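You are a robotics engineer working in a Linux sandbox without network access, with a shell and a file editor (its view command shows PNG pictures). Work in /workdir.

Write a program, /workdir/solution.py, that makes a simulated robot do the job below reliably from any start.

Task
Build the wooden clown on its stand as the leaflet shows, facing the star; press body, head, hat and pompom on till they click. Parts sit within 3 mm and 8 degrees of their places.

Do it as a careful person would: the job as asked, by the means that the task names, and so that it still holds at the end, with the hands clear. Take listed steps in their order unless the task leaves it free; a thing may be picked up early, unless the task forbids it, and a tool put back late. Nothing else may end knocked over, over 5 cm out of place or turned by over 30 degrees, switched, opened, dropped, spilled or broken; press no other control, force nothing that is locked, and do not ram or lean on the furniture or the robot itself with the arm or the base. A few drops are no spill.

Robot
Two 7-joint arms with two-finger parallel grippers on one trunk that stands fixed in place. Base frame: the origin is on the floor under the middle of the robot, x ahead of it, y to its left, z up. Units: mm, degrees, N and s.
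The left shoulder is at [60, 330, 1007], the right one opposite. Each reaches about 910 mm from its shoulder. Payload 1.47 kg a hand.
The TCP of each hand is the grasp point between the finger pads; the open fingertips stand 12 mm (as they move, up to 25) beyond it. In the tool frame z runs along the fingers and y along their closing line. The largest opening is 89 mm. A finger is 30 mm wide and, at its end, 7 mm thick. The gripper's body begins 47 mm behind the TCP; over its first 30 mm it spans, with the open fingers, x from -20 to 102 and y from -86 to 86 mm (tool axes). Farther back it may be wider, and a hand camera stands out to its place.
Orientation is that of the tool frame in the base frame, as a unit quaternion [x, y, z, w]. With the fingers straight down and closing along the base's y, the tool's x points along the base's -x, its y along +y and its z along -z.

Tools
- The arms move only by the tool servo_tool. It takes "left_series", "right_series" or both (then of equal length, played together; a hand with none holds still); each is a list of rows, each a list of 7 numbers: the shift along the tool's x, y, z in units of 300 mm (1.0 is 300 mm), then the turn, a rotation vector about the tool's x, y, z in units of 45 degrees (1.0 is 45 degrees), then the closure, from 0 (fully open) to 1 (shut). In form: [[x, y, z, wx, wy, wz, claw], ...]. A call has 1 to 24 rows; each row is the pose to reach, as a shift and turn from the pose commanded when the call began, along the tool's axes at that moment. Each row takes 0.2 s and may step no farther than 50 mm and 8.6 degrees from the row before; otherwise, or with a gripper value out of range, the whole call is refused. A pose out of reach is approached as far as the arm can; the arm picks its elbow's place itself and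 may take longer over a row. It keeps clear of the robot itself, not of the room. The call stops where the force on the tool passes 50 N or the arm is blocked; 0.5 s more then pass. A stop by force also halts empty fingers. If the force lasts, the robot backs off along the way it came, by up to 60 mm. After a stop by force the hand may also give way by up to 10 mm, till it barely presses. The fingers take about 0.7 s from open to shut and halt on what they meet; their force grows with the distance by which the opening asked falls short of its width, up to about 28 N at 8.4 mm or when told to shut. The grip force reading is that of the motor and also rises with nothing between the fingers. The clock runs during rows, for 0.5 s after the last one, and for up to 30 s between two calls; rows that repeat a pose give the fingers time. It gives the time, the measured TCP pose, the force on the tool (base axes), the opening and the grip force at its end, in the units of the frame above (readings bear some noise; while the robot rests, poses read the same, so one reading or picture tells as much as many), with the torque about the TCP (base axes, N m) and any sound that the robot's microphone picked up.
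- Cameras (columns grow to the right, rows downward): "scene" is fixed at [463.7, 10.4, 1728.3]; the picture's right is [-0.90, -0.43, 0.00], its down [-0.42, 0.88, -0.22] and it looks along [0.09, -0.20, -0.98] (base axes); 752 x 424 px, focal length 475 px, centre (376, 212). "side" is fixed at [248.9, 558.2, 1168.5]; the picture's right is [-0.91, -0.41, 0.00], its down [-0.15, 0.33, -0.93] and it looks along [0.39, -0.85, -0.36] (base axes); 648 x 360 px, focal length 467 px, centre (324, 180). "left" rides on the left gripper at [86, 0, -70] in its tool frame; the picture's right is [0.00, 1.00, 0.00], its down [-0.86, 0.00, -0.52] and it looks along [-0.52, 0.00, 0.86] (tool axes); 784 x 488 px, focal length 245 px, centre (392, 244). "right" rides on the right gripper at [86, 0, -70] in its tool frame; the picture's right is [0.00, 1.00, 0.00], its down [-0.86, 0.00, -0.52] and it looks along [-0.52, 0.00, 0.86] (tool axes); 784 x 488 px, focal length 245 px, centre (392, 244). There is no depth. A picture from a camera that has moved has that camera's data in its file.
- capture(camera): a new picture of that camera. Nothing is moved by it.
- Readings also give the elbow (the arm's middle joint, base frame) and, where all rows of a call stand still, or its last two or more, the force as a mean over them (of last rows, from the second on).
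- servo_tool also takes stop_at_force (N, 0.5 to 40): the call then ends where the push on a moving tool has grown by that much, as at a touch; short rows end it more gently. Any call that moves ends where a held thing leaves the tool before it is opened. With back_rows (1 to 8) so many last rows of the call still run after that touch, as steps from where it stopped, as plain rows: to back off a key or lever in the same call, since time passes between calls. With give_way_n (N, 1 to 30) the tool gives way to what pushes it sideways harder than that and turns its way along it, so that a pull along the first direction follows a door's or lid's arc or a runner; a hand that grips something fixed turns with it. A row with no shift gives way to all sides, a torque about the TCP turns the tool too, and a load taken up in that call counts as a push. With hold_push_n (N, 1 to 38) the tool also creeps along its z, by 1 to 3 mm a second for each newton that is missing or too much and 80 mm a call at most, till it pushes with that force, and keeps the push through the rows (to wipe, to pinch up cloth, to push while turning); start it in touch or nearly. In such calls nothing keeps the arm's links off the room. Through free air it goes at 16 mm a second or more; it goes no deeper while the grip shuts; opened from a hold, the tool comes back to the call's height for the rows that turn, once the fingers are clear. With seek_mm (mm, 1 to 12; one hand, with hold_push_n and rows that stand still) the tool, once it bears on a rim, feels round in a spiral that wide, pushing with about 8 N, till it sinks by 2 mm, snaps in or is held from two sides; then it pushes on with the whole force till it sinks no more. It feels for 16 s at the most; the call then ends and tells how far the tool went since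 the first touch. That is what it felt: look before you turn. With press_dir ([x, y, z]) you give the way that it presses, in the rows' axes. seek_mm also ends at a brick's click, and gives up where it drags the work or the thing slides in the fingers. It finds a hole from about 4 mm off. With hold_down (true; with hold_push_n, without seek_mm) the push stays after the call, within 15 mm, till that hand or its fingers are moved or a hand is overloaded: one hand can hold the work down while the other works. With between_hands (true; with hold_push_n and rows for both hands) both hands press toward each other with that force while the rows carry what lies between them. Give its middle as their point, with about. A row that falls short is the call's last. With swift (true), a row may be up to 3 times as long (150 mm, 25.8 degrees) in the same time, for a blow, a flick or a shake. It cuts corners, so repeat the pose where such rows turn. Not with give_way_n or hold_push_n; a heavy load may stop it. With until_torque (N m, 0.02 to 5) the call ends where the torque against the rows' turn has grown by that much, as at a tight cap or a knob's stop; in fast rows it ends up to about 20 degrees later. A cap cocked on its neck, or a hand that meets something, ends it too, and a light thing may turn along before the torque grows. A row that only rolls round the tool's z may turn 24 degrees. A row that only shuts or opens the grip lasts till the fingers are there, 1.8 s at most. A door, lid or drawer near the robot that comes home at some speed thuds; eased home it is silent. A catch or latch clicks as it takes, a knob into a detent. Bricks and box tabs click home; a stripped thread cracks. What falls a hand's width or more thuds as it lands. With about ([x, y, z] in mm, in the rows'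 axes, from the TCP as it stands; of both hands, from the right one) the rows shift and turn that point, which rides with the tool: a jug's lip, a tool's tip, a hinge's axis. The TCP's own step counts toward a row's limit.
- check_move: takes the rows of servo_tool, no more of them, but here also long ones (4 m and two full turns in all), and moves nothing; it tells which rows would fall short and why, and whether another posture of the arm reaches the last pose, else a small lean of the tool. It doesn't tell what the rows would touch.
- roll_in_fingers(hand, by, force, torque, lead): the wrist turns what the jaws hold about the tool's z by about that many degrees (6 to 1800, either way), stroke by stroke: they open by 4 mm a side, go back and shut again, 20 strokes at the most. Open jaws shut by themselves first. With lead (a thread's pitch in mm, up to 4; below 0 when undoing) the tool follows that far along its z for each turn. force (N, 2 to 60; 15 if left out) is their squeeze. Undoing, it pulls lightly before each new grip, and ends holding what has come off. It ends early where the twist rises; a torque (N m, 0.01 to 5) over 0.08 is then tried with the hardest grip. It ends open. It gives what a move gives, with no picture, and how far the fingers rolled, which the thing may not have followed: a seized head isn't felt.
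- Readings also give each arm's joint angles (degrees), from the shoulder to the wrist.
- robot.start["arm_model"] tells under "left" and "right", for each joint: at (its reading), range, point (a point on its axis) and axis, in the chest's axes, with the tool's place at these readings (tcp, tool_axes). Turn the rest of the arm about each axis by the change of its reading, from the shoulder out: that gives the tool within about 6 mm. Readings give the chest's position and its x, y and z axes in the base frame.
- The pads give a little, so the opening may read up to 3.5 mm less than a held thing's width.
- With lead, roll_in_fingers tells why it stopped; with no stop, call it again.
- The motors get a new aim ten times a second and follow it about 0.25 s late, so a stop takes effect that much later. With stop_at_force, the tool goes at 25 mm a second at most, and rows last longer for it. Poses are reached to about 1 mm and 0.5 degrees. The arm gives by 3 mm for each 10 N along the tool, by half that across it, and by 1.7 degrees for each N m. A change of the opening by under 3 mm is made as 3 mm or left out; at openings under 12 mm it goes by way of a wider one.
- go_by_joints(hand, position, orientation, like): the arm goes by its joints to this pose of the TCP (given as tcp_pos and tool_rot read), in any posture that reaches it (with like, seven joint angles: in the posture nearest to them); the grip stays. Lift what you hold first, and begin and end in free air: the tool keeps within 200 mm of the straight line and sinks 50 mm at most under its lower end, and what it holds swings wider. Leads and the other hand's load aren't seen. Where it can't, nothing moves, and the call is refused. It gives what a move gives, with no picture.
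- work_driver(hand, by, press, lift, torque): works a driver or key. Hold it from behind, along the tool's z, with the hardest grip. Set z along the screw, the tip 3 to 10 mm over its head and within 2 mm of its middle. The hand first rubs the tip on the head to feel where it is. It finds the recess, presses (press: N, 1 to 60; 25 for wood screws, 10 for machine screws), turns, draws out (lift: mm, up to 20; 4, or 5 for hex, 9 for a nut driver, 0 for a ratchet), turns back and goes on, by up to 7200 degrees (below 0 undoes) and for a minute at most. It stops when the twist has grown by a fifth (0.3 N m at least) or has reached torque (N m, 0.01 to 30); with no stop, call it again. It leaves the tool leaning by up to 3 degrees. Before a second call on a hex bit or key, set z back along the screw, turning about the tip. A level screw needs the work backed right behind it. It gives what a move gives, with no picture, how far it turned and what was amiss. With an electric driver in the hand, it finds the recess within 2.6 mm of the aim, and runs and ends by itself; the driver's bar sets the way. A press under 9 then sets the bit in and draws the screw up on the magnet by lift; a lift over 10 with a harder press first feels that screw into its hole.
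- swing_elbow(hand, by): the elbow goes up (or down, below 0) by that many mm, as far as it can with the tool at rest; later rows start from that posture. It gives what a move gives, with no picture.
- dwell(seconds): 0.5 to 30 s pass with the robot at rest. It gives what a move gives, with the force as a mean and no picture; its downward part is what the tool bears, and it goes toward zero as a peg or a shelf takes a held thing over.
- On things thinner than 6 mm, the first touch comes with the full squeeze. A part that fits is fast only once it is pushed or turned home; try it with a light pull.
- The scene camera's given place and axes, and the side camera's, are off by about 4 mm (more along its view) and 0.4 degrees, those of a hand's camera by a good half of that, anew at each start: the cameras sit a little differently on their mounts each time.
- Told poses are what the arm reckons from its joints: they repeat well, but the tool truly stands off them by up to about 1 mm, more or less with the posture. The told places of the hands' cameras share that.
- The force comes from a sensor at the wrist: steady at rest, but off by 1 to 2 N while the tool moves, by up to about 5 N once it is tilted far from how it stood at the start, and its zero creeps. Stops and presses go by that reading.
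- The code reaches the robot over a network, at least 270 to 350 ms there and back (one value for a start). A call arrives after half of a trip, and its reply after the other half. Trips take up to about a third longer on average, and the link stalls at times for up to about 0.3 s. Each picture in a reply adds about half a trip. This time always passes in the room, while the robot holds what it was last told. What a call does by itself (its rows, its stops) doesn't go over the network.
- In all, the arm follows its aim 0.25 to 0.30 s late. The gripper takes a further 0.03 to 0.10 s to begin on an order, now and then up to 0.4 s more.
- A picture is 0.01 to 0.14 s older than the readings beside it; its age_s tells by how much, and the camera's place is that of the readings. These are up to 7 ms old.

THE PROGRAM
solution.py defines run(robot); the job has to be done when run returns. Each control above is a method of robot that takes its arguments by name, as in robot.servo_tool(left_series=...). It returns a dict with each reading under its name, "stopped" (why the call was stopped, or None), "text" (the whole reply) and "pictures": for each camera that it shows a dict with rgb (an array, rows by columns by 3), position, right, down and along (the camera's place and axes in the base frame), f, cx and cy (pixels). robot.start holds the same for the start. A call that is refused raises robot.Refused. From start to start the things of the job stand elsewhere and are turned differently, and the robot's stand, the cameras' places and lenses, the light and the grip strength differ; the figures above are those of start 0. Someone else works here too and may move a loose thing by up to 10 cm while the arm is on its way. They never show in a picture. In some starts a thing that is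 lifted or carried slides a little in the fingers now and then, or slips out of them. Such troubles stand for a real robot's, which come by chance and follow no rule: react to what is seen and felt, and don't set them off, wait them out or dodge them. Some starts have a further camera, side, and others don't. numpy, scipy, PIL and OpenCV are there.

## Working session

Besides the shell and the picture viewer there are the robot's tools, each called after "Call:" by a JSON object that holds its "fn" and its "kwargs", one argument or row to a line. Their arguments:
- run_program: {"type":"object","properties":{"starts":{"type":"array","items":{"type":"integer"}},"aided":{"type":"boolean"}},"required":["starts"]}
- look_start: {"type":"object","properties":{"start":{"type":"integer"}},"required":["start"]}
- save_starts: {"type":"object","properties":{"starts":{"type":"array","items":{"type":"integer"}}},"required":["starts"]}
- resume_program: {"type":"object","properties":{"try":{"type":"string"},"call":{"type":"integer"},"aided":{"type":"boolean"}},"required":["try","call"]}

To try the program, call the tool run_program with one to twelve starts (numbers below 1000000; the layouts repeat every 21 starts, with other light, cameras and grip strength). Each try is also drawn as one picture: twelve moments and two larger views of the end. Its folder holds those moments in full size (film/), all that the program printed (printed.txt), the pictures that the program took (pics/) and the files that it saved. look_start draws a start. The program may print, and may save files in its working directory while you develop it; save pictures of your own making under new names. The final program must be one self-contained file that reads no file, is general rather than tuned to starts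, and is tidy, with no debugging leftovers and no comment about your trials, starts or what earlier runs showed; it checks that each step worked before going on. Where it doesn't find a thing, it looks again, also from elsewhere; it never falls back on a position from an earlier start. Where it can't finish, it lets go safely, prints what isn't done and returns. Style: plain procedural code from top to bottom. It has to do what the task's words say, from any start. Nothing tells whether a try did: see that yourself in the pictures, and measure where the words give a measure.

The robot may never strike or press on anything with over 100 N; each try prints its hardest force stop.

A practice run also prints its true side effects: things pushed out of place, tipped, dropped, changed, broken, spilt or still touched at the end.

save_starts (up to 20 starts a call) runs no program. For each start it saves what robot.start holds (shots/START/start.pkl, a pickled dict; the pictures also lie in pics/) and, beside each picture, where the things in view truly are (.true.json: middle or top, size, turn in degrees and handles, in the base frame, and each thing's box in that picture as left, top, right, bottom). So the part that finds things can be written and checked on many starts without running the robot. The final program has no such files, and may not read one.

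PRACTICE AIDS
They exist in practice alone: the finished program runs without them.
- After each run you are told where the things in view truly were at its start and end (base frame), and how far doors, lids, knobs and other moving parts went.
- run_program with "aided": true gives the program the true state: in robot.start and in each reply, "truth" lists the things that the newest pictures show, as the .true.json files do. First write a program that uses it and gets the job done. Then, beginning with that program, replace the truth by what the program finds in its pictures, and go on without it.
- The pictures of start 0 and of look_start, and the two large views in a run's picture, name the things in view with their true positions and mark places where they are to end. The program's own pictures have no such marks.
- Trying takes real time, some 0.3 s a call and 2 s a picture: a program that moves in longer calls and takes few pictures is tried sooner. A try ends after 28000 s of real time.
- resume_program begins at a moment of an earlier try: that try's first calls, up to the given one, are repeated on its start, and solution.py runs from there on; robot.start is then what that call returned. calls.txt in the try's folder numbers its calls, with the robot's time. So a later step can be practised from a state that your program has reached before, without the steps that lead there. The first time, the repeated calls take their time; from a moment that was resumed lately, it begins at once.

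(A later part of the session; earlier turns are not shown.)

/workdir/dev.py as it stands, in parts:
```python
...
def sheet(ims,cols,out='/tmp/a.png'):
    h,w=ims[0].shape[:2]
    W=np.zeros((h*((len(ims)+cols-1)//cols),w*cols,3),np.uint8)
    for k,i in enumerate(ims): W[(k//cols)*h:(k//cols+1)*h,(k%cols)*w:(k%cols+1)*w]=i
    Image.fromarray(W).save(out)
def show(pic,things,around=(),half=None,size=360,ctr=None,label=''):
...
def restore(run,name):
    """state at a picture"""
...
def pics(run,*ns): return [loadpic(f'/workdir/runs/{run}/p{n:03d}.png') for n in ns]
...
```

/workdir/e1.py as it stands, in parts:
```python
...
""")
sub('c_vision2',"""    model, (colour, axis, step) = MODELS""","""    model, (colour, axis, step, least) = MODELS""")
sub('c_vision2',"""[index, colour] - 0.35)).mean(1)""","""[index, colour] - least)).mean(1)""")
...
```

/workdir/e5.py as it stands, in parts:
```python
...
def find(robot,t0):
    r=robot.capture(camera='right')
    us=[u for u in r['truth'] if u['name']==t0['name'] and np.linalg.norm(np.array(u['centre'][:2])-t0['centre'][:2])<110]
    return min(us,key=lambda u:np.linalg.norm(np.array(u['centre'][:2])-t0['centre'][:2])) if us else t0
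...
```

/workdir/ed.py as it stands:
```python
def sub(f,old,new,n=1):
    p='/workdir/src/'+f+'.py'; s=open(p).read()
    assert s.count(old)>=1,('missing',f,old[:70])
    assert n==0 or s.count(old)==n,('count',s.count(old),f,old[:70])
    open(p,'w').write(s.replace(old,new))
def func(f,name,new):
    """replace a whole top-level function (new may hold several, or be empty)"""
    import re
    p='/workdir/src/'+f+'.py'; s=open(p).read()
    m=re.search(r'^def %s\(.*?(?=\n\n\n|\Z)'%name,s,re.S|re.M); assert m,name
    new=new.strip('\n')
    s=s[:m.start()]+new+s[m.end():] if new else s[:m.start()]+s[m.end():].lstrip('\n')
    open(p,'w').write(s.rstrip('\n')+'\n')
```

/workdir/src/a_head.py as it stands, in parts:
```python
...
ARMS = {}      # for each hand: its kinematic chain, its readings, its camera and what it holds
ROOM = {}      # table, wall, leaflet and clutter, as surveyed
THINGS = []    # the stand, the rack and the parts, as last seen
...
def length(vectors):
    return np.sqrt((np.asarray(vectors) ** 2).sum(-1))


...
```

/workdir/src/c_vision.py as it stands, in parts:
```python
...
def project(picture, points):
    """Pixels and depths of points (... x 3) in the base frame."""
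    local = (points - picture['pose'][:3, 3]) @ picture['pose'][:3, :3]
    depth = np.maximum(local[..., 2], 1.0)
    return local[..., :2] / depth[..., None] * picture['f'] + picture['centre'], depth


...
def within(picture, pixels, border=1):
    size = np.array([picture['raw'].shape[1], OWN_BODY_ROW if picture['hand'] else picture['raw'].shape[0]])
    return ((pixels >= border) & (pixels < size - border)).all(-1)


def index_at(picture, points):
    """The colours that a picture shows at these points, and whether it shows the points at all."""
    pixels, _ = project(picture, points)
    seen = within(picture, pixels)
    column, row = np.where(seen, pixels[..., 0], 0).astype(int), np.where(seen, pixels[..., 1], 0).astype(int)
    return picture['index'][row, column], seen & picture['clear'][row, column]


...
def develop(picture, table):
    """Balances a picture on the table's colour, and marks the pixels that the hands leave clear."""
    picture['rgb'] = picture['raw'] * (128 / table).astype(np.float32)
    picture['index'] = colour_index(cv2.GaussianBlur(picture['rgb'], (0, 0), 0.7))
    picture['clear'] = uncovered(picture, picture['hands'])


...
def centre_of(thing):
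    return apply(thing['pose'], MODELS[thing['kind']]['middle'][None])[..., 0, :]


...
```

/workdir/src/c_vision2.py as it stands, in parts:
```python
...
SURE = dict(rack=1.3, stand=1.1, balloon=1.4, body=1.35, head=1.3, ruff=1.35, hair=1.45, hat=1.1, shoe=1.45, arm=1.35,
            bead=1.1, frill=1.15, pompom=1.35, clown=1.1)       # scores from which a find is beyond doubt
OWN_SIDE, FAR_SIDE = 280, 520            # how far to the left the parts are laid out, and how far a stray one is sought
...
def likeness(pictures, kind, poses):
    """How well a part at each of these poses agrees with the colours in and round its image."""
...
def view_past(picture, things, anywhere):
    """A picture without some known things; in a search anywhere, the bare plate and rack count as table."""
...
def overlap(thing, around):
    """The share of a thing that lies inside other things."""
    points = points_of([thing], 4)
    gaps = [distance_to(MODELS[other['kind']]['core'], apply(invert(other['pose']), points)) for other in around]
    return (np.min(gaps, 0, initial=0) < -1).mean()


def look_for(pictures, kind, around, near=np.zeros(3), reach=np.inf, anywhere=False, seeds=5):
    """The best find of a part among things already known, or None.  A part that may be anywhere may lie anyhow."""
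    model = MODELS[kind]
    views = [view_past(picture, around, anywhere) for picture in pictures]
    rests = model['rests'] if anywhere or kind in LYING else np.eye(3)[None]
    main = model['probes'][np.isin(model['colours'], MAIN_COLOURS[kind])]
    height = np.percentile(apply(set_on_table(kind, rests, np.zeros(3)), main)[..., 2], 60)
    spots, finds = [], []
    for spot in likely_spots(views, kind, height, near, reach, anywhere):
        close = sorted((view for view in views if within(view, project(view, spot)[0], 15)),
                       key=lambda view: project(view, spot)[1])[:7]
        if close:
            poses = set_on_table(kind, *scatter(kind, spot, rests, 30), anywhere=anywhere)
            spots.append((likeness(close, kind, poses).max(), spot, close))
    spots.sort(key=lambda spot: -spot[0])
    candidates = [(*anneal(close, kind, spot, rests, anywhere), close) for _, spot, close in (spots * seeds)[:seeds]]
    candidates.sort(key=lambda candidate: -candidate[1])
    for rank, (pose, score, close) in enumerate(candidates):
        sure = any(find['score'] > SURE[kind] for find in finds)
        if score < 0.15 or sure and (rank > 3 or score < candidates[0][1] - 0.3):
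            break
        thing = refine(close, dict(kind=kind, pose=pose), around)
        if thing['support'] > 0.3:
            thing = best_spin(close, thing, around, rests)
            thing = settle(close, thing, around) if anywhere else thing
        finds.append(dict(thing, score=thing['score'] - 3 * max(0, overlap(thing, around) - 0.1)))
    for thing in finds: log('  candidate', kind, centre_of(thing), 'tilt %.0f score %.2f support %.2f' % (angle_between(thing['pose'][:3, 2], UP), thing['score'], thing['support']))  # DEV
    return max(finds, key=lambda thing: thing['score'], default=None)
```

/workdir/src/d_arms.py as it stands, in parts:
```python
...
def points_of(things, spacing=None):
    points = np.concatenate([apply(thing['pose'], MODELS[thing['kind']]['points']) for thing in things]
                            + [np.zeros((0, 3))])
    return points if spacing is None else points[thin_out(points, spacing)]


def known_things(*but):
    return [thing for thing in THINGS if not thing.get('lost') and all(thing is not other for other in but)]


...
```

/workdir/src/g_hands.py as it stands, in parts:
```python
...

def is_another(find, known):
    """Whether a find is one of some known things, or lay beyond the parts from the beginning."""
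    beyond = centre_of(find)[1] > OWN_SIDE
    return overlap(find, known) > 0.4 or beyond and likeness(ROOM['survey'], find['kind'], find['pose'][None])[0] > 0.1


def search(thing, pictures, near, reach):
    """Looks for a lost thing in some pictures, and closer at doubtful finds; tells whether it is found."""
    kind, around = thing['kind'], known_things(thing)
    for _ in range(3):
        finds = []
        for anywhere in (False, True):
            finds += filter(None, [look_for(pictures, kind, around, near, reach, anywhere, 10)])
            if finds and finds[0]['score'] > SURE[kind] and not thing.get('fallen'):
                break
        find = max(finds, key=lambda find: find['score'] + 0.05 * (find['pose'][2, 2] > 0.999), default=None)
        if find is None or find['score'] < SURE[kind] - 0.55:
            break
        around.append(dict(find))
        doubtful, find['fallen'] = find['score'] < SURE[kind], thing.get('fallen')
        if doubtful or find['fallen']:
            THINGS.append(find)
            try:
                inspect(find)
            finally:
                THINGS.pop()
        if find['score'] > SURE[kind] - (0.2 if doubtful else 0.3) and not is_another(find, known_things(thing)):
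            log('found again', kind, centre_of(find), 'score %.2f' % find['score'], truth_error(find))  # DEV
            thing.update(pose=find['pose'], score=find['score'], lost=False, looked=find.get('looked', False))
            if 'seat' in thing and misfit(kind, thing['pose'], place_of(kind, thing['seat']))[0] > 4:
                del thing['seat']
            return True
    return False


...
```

```bash
cd /workdir && grep -n "def index_at" -A14 src/c_vision.py; grep -n "def uncovered" -A16 src/c_vision.py; grep -n "def points_of" -A8 src/*.py; cat > t1.py <<'E'
exec(open('dev.py').read())
import re
for run in sorted(os.listdir('runs')):
    f=f'runs/{run}/log.txt'
    if not os.path.exists(f): continue
    L=open(f).read().split('\n')
    for i,l in enumerate(L):
        m=re.search(r'found again (\w+) \[(.*?)\] score (\S+)(.*)',l)
        if not m: continue
        kind=m[1]; c=np.array(m[2].split(),float)
        prev=[int(re.search(r'picture p(\d+)',x)[1]) for x in L[:i] if 'picture p' in x]
        insp='inspected' in L[i-1]
        n=prev[-1]
        if not os.path.exists(f'runs/{run}/p{n+1:03d}.pkl'): 
            nxt=n
        else: nxt=n+1
        s=restore(run,f'p{nxt:03d}')
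        cand=[t for t in THINGS if t['kind']==kind and t['pose'] is not None]
        t=min(cand,key=lambda t:length(centre_of(t)-c)-0.01*bool(t.get('fallen')))
        s=restore(run,f'p{n:03d}')
        around=[o for o in known_things() if not (o is THINGS[-1] and insp)]
        ps=pics(run,*prev[-(2 if insp else 3):])
        pts=points_of([t],4)
        sh=[index_at(view_past(p,around,True),pts)[1].mean() for p in ps]
        print(run,kind,c,'d %.0f'%length(centre_of(t)-c),'score',m[3],'insp' if insp else '    ','fallen' if t.get('fallen') else '      ',np.round(sh,2),'ov %.2f'%overlap(t,around),m[4])
E
./py t1.py
```

```text
59:def index_at(picture, points):
60-    """The colours that a picture shows at these points, and whether it shows the points at all."""
61-    pixels, _ = project(picture, points)
62-    seen = within(picture, pixels)
63-    column, row = np.where(seen, pixels[..., 0], 0).astype(int), np.where(seen, pixels[..., 1], 0).astype(int)
64-    return picture['index'][row, column], seen & picture['clear'][row, column]
65-
66-
67-def table_colour(pictures):
68-    """The median colour of what lies low in front of the robot, which is mostly table."""
69-    x, y = np.meshgrid(np.arange(520, 820, 4.0), np.arange(-450, 200, 4.0))
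70-    spots = np.stack([x.ravel(), y.ravel(), np.full(x.size, ROOM['top'])], 1)
71-    samples = []
72-    for picture in pictures:
73-        pixels = project(picture, spots)[0]
87:def uncovered(picture, bodies):
88-    """The pixels in which none of some bodies shows; bodies are (pieces, pose) pairs."""
89-    covered = np.zeros(picture['raw'].shape[:2], np.uint8)
90-    for pieces, pose in bodies:
91-        for piece in pieces:
92-            pixels, depth = project(picture, apply(pose, piece['corners']))
93-            if (depth > 5).all():
94-                cv2.fillConvexPoly(covered, cv2.convexHull(pixels.astype(np.int32)), 1)
95-    return cv2.dilate(covered, np.ones((3, 3))) == 0
96-
97-
98-# ---------------------------------------------------------------- fitting models to outlines
99-
100-def first_hits(origin, directions, bodies):
101-    """For each ray the depth of the first piece met, and that piece."""
102-    depth, met = np.full(len(directions), np.inf), np.full(len(directions), None, object)
103-    axis = unit(unit(directions).mean(0))
src/d_arms.py:168:def points_of(things, spacing=None):
src/d_arms.py-169-    points = np.concatenate([apply(thing['pose'], MODELS[thing['kind']]['points']) for thing in things]
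src/d_arms.py-170-                            + [np.zeros((0, 3))])
src/d_arms.py-171-    return points if spacing is None else points[thin_out(points, spacing)]
src/d_arms.py-172-
src/d_arms.py-173-
src/d_arms.py-174-def known_things(*but):
src/d_arms.py-175-    return [thing for thing in THINGS if not thing.get('lost') and all(thing is not other for other in but)]
src/d_arms.py-176-
041_start169 bead [551.3  73.9 752.3] d 0 score 1.65      fallen [1. 1. 1.] ov 0.00  
041_start169 body [ 591.1 -453.1  759. ] d 0 score 1.50             [0.54 0.93 0.95] ov 0.00  
041_start170 arm [538.7 -91.4 747.1] d 0 score 1.58      fallen [1.   0.97 1.  ] ov 0.00  
041_start172 bead [649.3 159.1 751.9] d 0 score 1.35             [1.   0.18 0.36] ov 0.00  
041_start173 shoe [ 639.9 -183.1  747.3] d 0 score 1.75      fallen [1. 0. 1.] ov 0.00  
041_start173 shoe [584.6 -71.9 747.2] d 0 score 1.77      fallen [1. 1. 1.] ov 0.00  
041_start173 arm [777.  104.4 747.6] d 0 score 1.57      fallen [1. 1. 1.] ov 0.00  
041_start173 arm [779.5  96.2 747.7] d 0 score 1.64      fallen [1.   1.   0.94] ov 0.00  
041_start174 bead [ 808.8 -142.8  751.9] d 0 score 1.53             [0.73 1.   0.97] ov 0.00  
041_start175 arm [703.8  -6.7 745.8] d 0 score 1.65      fallen [1.   0.57 1.  ] ov 0.00  
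041_start176 hair [ 566.9 -118.9  744. ] d 0 score 1.77             [0.   0.37 1.  ] ov 0.00  
041_start177 shoe [ 611.2 -310.9  745.8] d 0 score 1.71      fallen [1. 1. 1.] ov 0.00  
041_start179 arm [ 653.4 -266.4  747.9] d 0 score 1.59      fallen [0.76 0.95 0.25] ov 0.00  
045_start193 shoe [742.8  18.6 747.2] d 0 score 1.73      fallen [0.99 0.78 1.  ] ov 0.00  
045_start194 shoe [ 797.3 -199.7  745.9] d 0 score 1.66 insp fallen [0. 0.] ov 0.00  
045_start196 body [806.9  30.6 758.3] d 0 score 1.68      fallen [1.   0.89 1.  ] ov 0.00  
045_start199 arm [710.8  83.7 746.6] d 0 score 1.67      fallen [1. 1. 0.] ov 0.00  
045_start199 arm [701.1  85.  746.8] d 0 score 1.64      fallen [0.96 1.   0.9 ] ov 0.00  
045_start200 arm [762.6 -69.9 748.2] d 0 score 1.68      fallen [0.87 1.   1.  ] ov 0.00  
045_start200 arm [531.3 -87.8 747.9] d 0 score 1.62             [1.   0.33 1.  ] ov 0.00  
045_start204 frill [674.4 -43.9 757.8] d 0 score 1.52      fallen [1.   0.57 1.  ] ov 0.00  
045_start204 arm [838.2  15.1 746.4] d 0 score 1.58      fallen [1. 1. 1.] ov 0.00  
045_start204 arm [828.2  18.6 745.8] d 0 score 1.61      fallen [1. 1. 1.] ov 0.00  
053_start182 frill [618.6 369.  744. ] d 0 score 1.37      fallen [0.29 0.23 1.  ] ov 0.00  <err [-0.3  1.1 -0. ] tilt 0/0 yaw 0>
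053_start184 frill [618.2 315.8 744. ] d 0 score 1.42      fallen [0. 0. 1.] ov 0.00  <err [ 0.2  0.8 -0. ] tilt 0/0 yaw 0>
053_start194 frill [ 609.8 -117.9  752.1] d 0 score 1.19      fallen [0.03 0.34 0.01] ov 0.10  <err [-133.1   67.1    8.1] tilt 76/0 yaw 0>
053_start194 frill [ 613.7 -174.6  749.6] d 0 score 1.01 insp fallen [0.79 0.5 ] ov 0.07  <err [-129.3   10.3    5.6] tilt 166/0 yaw 0>
053_start194 frill [ 570.7 -171.1  750. ] d 0 score 1.01 insp fallen [0.98 0.92] ov 0.00  <err [-172.4   13.9    6. ] tilt 105/0 yaw 0>
053_start194 frill [ 596.5 -171.1  748.9] d 0 score 0.98 insp fallen [0.77 0.41] ov 0.09  <err [-146.6   13.9    4.9] tilt 20/0 yaw 0>
054_start184 bead [551.7 -54.6 751.9] d 0 score 1.64 insp fallen [0. 0.] ov 0.00  <err [ 0.6 -0.7 -0.1] tilt 0/0 yaw 0>
054_start190 hat [ 605.6 -386.6  749.8] d 0 score 1.79 insp fallen [1. 1.] ov 0.00  <err [0.6 0.4 0.2] tilt 0/0 yaw 0>
054_start194 frill [ 612.3 -131.6  752.9] d 0 score 1.03 insp fallen [0.   0.17] ov 0.10  
054_start194 frill [ 541.8 -197.1  751. ] d 0 score 1.17 insp fallen [0.3  0.81] ov 0.01  
054_start194 frill [ 541.5 -197.3  751.9] d 1 score 1.07 insp fallen [0.31 0.77] ov 0.01  
054_start203 shoe [682.2 351.8 747.2] d 0 score 1.50 insp fallen [1. 1.] ov 0.00  <err [-1.3  1.1  0.5] tilt 180/179 yaw -0>
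```

```bash
cd /workdir && cat > e.py <<'E'
from ed import *
sub('c_vision2', '''def look_for(pictures, kind, around,''', '''def bare_share(views, thing):
    """The largest share of a thing's image that lies off the known things in one of some views past them."""
    return max(index_at(view, points_of([thing], 4))[1].mean() for view in views)


def look_for(pictures, kind, around,''')
sub('c_vision2', '''        finds.append(dict(thing, score=thing['score'] - 3 * max(0, overlap(thing, around) - 0.1)))
''', '''        doubt = max(0, overlap(thing, around) - 0.1) + max(0, 0.4 - bare_share(close, thing))
        finds.append(dict(thing, score=thing['score'] - 3 * doubt))
''')
func('g_hands', 'is_another', '''def is_another(find, pictures, known):
    """Whether a find is one of some known things, or lay beyond the parts from the beginning."""
    if overlap(find, known) > 0.4 or bare_share([view_past(picture, known, True) for picture in pictures], find) < 0.4:
        return True
    return centre_of(find)[1] > OWN_SIDE and likeness(ROOM['survey'], find['kind'], find['pose'][None])[0] > 0.1
''')
sub('g_hands', '''        if find['score'] > SURE[kind] - (0.2 if doubtful else 0.3) and not is_another(find, known_things(thing)):
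''', '''        likely = find['score'] > SURE[kind] - (0.2 if doubtful else 0.3)
        if likely and not is_another(find, pictures, known_things(thing)):
''')
E
./py e.py; cat > t2.py <<'E'
exec(open('dev.py').read())
def trial(run,ns,kind,near,reach=190):
    restore(run,f'p{ns[-1]:03d}')
    ps=pics(run,*ns)
    thing=[t for t in THINGS if t['kind']==kind and t.get('lost')][0]
    print(run,kind,centre_of(thing))
    for anywhere in (False,True):
        f=look_for(ps,kind,known_things(thing),centre_of(thing),reach,anywhere,10)
        if f: print('   best',centre_of(f),f['score'],bare_share([view_past(p,known_things(thing),True) for p in ps],f))
DEV['out']=open('/dev/null','w')
trial('054_start184',(15,16,17),'bead',None)
for i in range(4): trial('054_start194',(32,33,34),'frill',None)
E
./py t2.py
```

```text
054_start184 bead [627.07  -9.4  750.09]
   best [491.66  37.73 751.9 ] 0.3738493028361574 1.0
   best [718.63 137.61 782.72] 0.5023574013567041 0.8693181818181818
054_start194 frill [600.05 -18.23 750.09]
   best [626.19 155.14 744.  ] 0.23552221195022593 1.0
   best [547.55 137.89 754.14] 0.39379124804650956 1.0
054_start194 frill [600.05 -18.23 750.09]
   best [585.05 155.87 744.  ] -0.15603293026961995 0.7641509433962265
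   best [654.37 142.79 770.4 ] 0.2924725486355419 0.4915254237288136
054_start194 frill [600.05 -18.23 750.09]
   best [591.01 155.26 744.01] -0.30317157968916775 0.87
   best [675.76 126.31 769.38] 0.5222117055786463 0.6752136752136753
054_start194 frill [600.05 -18.23 750.09]
   best [623.97 155.21 744.  ] -0.01858091401359091 1.0
   best [696.83 131.8  765.84] 0.4480198028954189 1.0
```

```bash
cd /workdir && sed -n 140,205p src/e_survey.py; cat > t3.py <<'E'
exec(open('dev.py').read())
import re
DEV['out']=open('/dev/null','w')
for run in sorted(os.listdir('runs')):
    f=f'runs/{run}/log.txt'
    if not os.path.exists(f) or run[:3] not in('041','045'): continue
    L=open(f).read().split('\n')
    for i,l in enumerate(L):
        m=re.search(r'found again (\w+) \[(.*?)\] score (\S+)(.*)',l)
        if not m or 'inspected' in L[i-1]: continue
        kind=m[1]; c=np.array(m[2].split(),float)
        prev=[int(re.search(r'picture p(\d+)',x)[1]) for x in L[:i] if 'picture p' in x]
        restore(run,f'p{prev[-1]:03d}')
        ps=pics(run,*prev[-3:])
        th=[t for t in THINGS if t['kind']==kind and t.get('lost')]
        if not th: print(run,kind,'none lost'); continue
        thing=th[0]
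        fs=[f for f in (look_for(ps,kind,known_things(thing),centre_of(thing),190,a,10) for a in (False,True)) if f]
        f=max(fs,key=lambda f:f['score'],default=None)
        print(run,kind,c,m[3],'->',None if f is None else ('%.1f'%length(centre_of(f)-c),'%.2f'%f['score']),flush=True)
E
timeout 550 ./py t3.py
```

```text
        except NoWay:
            continue
        log('watch', hand, 'no. %d cost %.1f range %.0f slope %.0f azimuth %.0f' % (i, *DEV['vantages'][i]))  # DEV
        return snapshot(hand)
    raise NoWay('the %s hand finds no place to look from' % hand)


def sweep(jitter=0.0, hands=HANDS, shift=(0, 0, 0)):
    """Pictures from high up, of the table where the parts are laid out or of another stretch of it."""
    pictures = []
    for hand in hands:
        park(OTHER[hand])
        for position, azimuth, tilt, roll in SURVEY_VIEWS[hand]:
            for rise in (0, 50, 100):
                spot = np.maximum(position + RNG.uniform(-jitter, jitter, 3) + shift, (0, ROOM['wall'] + 175, 0))
                pose = frame(spot + rise * UP, aim(azimuth, tilt, roll))
                joints, reached = inverse(hand, pose)
                if reached[0] and free_gaps(hand, joints, all_obstacles())[0] > 10:
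                    travel(hand, joints[0])
                    pictures.append(snapshot(hand))
                    break
        park(hand)
    return pictures


def take_stock(pictures):
    """Looks for everything; what is not found for certain counts as lost."""
    for thorough in (False, True):
        for kind in SEARCH_ORDER:
            if sum(thing['kind'] == kind for thing in THINGS) < SEARCH_ORDER.count(kind):
                thing = look_for(pictures, kind, THINGS, seeds=16 if thorough else 4)
                if thing and thing['score'] > SURE[kind] - 0.2 * thorough:
                    THINGS.append(thing)


def survey(start):
    """Looks the table over with both hands: calibrates their cameras, measures the room and finds the things."""
    ROOM.update(top=740.0, front=490.0, wall=-480.0, leaflet=([0], [845.0]),
                clutter=np.mgrid[490:850:25, -600:400:25, 860:861].reshape(3, -1).T)
    THINGS.clear()
    scene = picture_from(start['pictures']['scene'])
    develop(scene, table_colour([scene]))
    measure_room([scene])
    for hand in HANDS:
        ARMS[hand]['parked'] = inverse(hand, PARKING[hand])[0][0]
    park(HANDS[1])
    study(sweep())


def study(pictures):
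    """Learns the cameras' colours and mounts, the room and the things from the pictures of a sweep."""
    for hand in HANDS:
        ARMS[hand]['table'] = table_colour([picture for picture in pictures if picture['hand'] == hand])
    for picture in pictures:
        develop(picture, ARMS[picture['hand']]['table'])
    fit(pictures, [], [], reaches=(16, 10, 6, 3, 2), calibrate=True)
    measure_room(pictures)
    take_stock(pictures)
    marks = [thing for thing in THINGS if thing['kind'] in ('stand', 'bead', 'hat', 'shoe', 'body')]
    fit(pictures, marks, [leeway_at_rest(thing) for thing in marks], [thing for thing in THINGS if all(
        thing is not mark for mark in marks)], (3, 2, 2), calibrate=True)
    ROOM.update(clutter=clutter_in(pictures, ROOM['wall'] + 15, OWN_SIDE + 120), survey=pictures)
    for kind in SEARCH_ORDER:
        if sum(thing['kind'] == kind for thing in THINGS) < SEARCH_ORDER.count(kind):
            THINGS.append(dict(kind=kind, pose=None, lost=True, score=0))
    log('room', ROOM['front'], ROOM['wall'], ROOM['leaflet'][1].min(), 'clutter', len(ROOM['clutter']), 'found', len(known_things()), ' '.join('%s %.2f' % (t['kind'], t['score']) for t in THINGS))  # DEV
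041_start169 bead [551.3  73.9 752.3] 1.65 -> ('0.1', '1.65')
041_start169 body [ 591.1 -453.1  759. ] 1.50 -> ('0.2', '1.50')
041_start170 arm [538.7 -91.4 747.1] 1.58 -> ('0.1', '1.59')
041_start172 bead [649.3 159.1 751.9] 1.35 -> ('0.1', '1.40')
041_start173 shoe [ 639.9 -183.1  747.3] 1.75 -> ('0.0', '1.75')
041_start173 shoe [584.6 -71.9 747.2] 1.77 -> ('0.1', '1.77')
041_start173 arm [777.  104.4 747.6] 1.57 -> ('0.0', '1.57')
041_start173 arm [779.5  96.2 747.7] 1.64 -> ('0.1', '1.64')
041_start174 bead [ 808.8 -142.8  751.9] 1.53 -> ('0.1', '1.55')
041_start175 arm [703.8  -6.7 745.8] 1.65 -> ('0.0', '1.65')
041_start176 hair [ 566.9 -118.9  744. ] 1.77 -> ('0.5', '1.77')
041_start177 shoe [ 611.2 -310.9  745.8] 1.71 -> ('0.1', '1.72')
041_start179 arm [ 653.4 -266.4  747.9] 1.59 -> ('0.1', '1.59')
045_start193 shoe [742.8  18.6 747.2] 1.73 -> ('0.1', '1.73')
045_start196 body [806.9  30.6 758.3] 1.68 -> ('0.2', '1.68')
045_start199 arm [710.8  83.7 746.6] 1.67 -> ('0.0', '1.67')
045_start199 arm [701.1  85.  746.8] 1.64 -> ('0.0', '1.64')
045_start200 arm [762.6 -69.9 748.2] 1.68 -> ('0.2', '1.68')
045_start200 arm [531.3 -87.8 747.9] 1.62 -> ('0.2', '1.63')
045_start204 frill [674.4 -43.9 757.8] 1.52 -> ('0.2', '1.53')
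045_start204 arm [838.2  15.1 746.4] 1.58 -> ('0.0', '1.58')
045_start204 arm [828.2  18.6 745.8] 1.61 -> ('0.4', '1.61')
```

```bash
cd /workdir && cat > t3.py <<'E'
exec(open('dev.py').read())
DEV['out']=open('/dev/null','w')
runs=[r for r in sorted(os.listdir('runs')) if r[:3] in('041','045')][int(sys.argv[1])::2]
for run in runs:
    restore(run,'p013'); ps=pics(run,*range(1,13))
    for p in ps:
        develop(p,ARMS[p['hand']]['table']); p['pose']=p['told']@ARMS[p['hand']]['mount']
    things=[t for t in THINGS if t['pose'] is not None]
    out=[]
    for i,t in enumerate(things):
        views=[view_past(p,things[:i],False) for p in ps]
        c=centre_of(t)
        close=sorted((v for v in views if within(v,project(v,c)[0],15)),key=lambda v:project(v,c)[1])[:7]
        out.append((bare_share(close,t),t['kind']))
    print(run,['%s %.2f'%(k,s) for s,k in sorted(out)[:3]],flush=True)
E
(timeout 500 ./py t3.py 0 > /tmp/o0 &  timeout 500 ./py t3.py 1 > /tmp/o1; wait); cat /tmp/o0 /tmp/o1
```

```text
041_start169 ['balloon 0.86', 'arm 1.00', 'arm 1.00']
041_start171 ['arm 0.81', 'balloon 0.87', 'arm 1.00']
041_start173 ['balloon 0.86', 'pompom 0.87', 'arm 1.00']
041_start175 ['balloon 0.87', 'bead 0.95', 'arm 1.00']
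041_start177 ['balloon 0.84', 'arm 1.00', 'arm 1.00']
041_start179 ['balloon 0.86', 'arm 0.98', 'arm 1.00']
045_start193 ['balloon 0.89', 'arm 0.97', 'arm 1.00']
045_start195 ['balloon 0.86', 'arm 1.00', 'arm 1.00']
045_start197 ['balloon 0.85', 'arm 0.95', 'arm 1.00']
045_start199 ['arm 0.68', 'balloon 0.85', 'arm 1.00']
045_start201 ['balloon 0.88', 'arm 1.00', 'arm 1.00']
045_start203 ['arm 0.27', 'balloon 0.87', 'arm 1.00']
041_start170 ['balloon 0.88', 'arm 1.00', 'arm 1.00']
041_start172 ['balloon 0.87', 'arm 0.98', 'arm 1.00']
041_start174 ['balloon 0.86', 'arm 1.00', 'arm 1.00']
041_start176 ['balloon 0.86', 'arm 0.95', 'arm 1.00']
041_start178 ['arm 0.72', 'balloon 0.84', 'arm 1.00']
041_start180 ['balloon 0.89', 'arm 1.00', 'arm 1.00']
045_start194 ['balloon 0.85', 'pompom 0.94', 'arm 1.00']
045_start196 ['balloon 0.88', 'bead 0.97', 'arm 1.00']
045_start198 ['balloon 0.86', 'arm 1.00', 'arm 1.00']
045_start200 ['balloon 0.86', 'arm 0.97', 'arm 1.00']
045_start202 ['arm 0.39', 'balloon 0.86', 'arm 1.00']
045_start204 ['balloon 0.84', 'arm 1.00', 'arm 1.00']
```

```bash
cd /workdir && cat > t3.py <<'E'
exec(open('dev.py').read())
DEV['out']=open('/dev/null','w')
ims=[]
for run in ('045_start203','045_start202','045_start199'):
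    restore(run,'p013'); ps=pics(run,*range(1,13))
    for p in ps:
        develop(p,ARMS[p['hand']]['table']); p['pose']=p['told']@ARMS[p['hand']]['mount']
    things=[t for t in THINGS if t['pose'] is not None]
    for i,t in enumerate(things):
        if t['kind']!='arm': continue
        c=centre_of(t)
        r=[]
        for a in (False,True):
            views=[view_past(p,[o for o in things if o is not t],a) for p in ps]
            close=sorted((v for v in views if within(v,project(v,c)[0],15)),key=lambda v:project(v,c)[1])[:7]
            r.append(bare_share(close,t))
        print(run,c,r,t['score'])
        if r[0]<0.75: ims+= [show(v,[t],[o for o in things if o is not t],half=70,size=300) for v in close[:3]]
sheet(ims,3)
E
./py t3.py
```

```text
045_start203 [661.75 159.73 747.57] [np.float64(1.0), np.float64(1.0)] 1.6066281978255816
045_start203 [582.05 112.75 761.39] [np.float64(0.26857142857142857), np.float64(1.0)] 1.4826667491306647
045_start202 [608.33  35.84 747.  ] [np.float64(1.0), np.float64(1.0)] 1.6411598286487026
045_start202 [628.02 107.49 761.4 ] [np.float64(0.3854748603351955), np.float64(1.0)] 1.6224898948881656
045_start199 [642.88 143.98 760.24] [np.float64(0.6833333333333333), np.float64(1.0)] 1.730271737371948
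045_start199 [711.61  66.44 746.7 ] [np.float64(1.0), np.float64(1.0)] 1.7098203426444591
```

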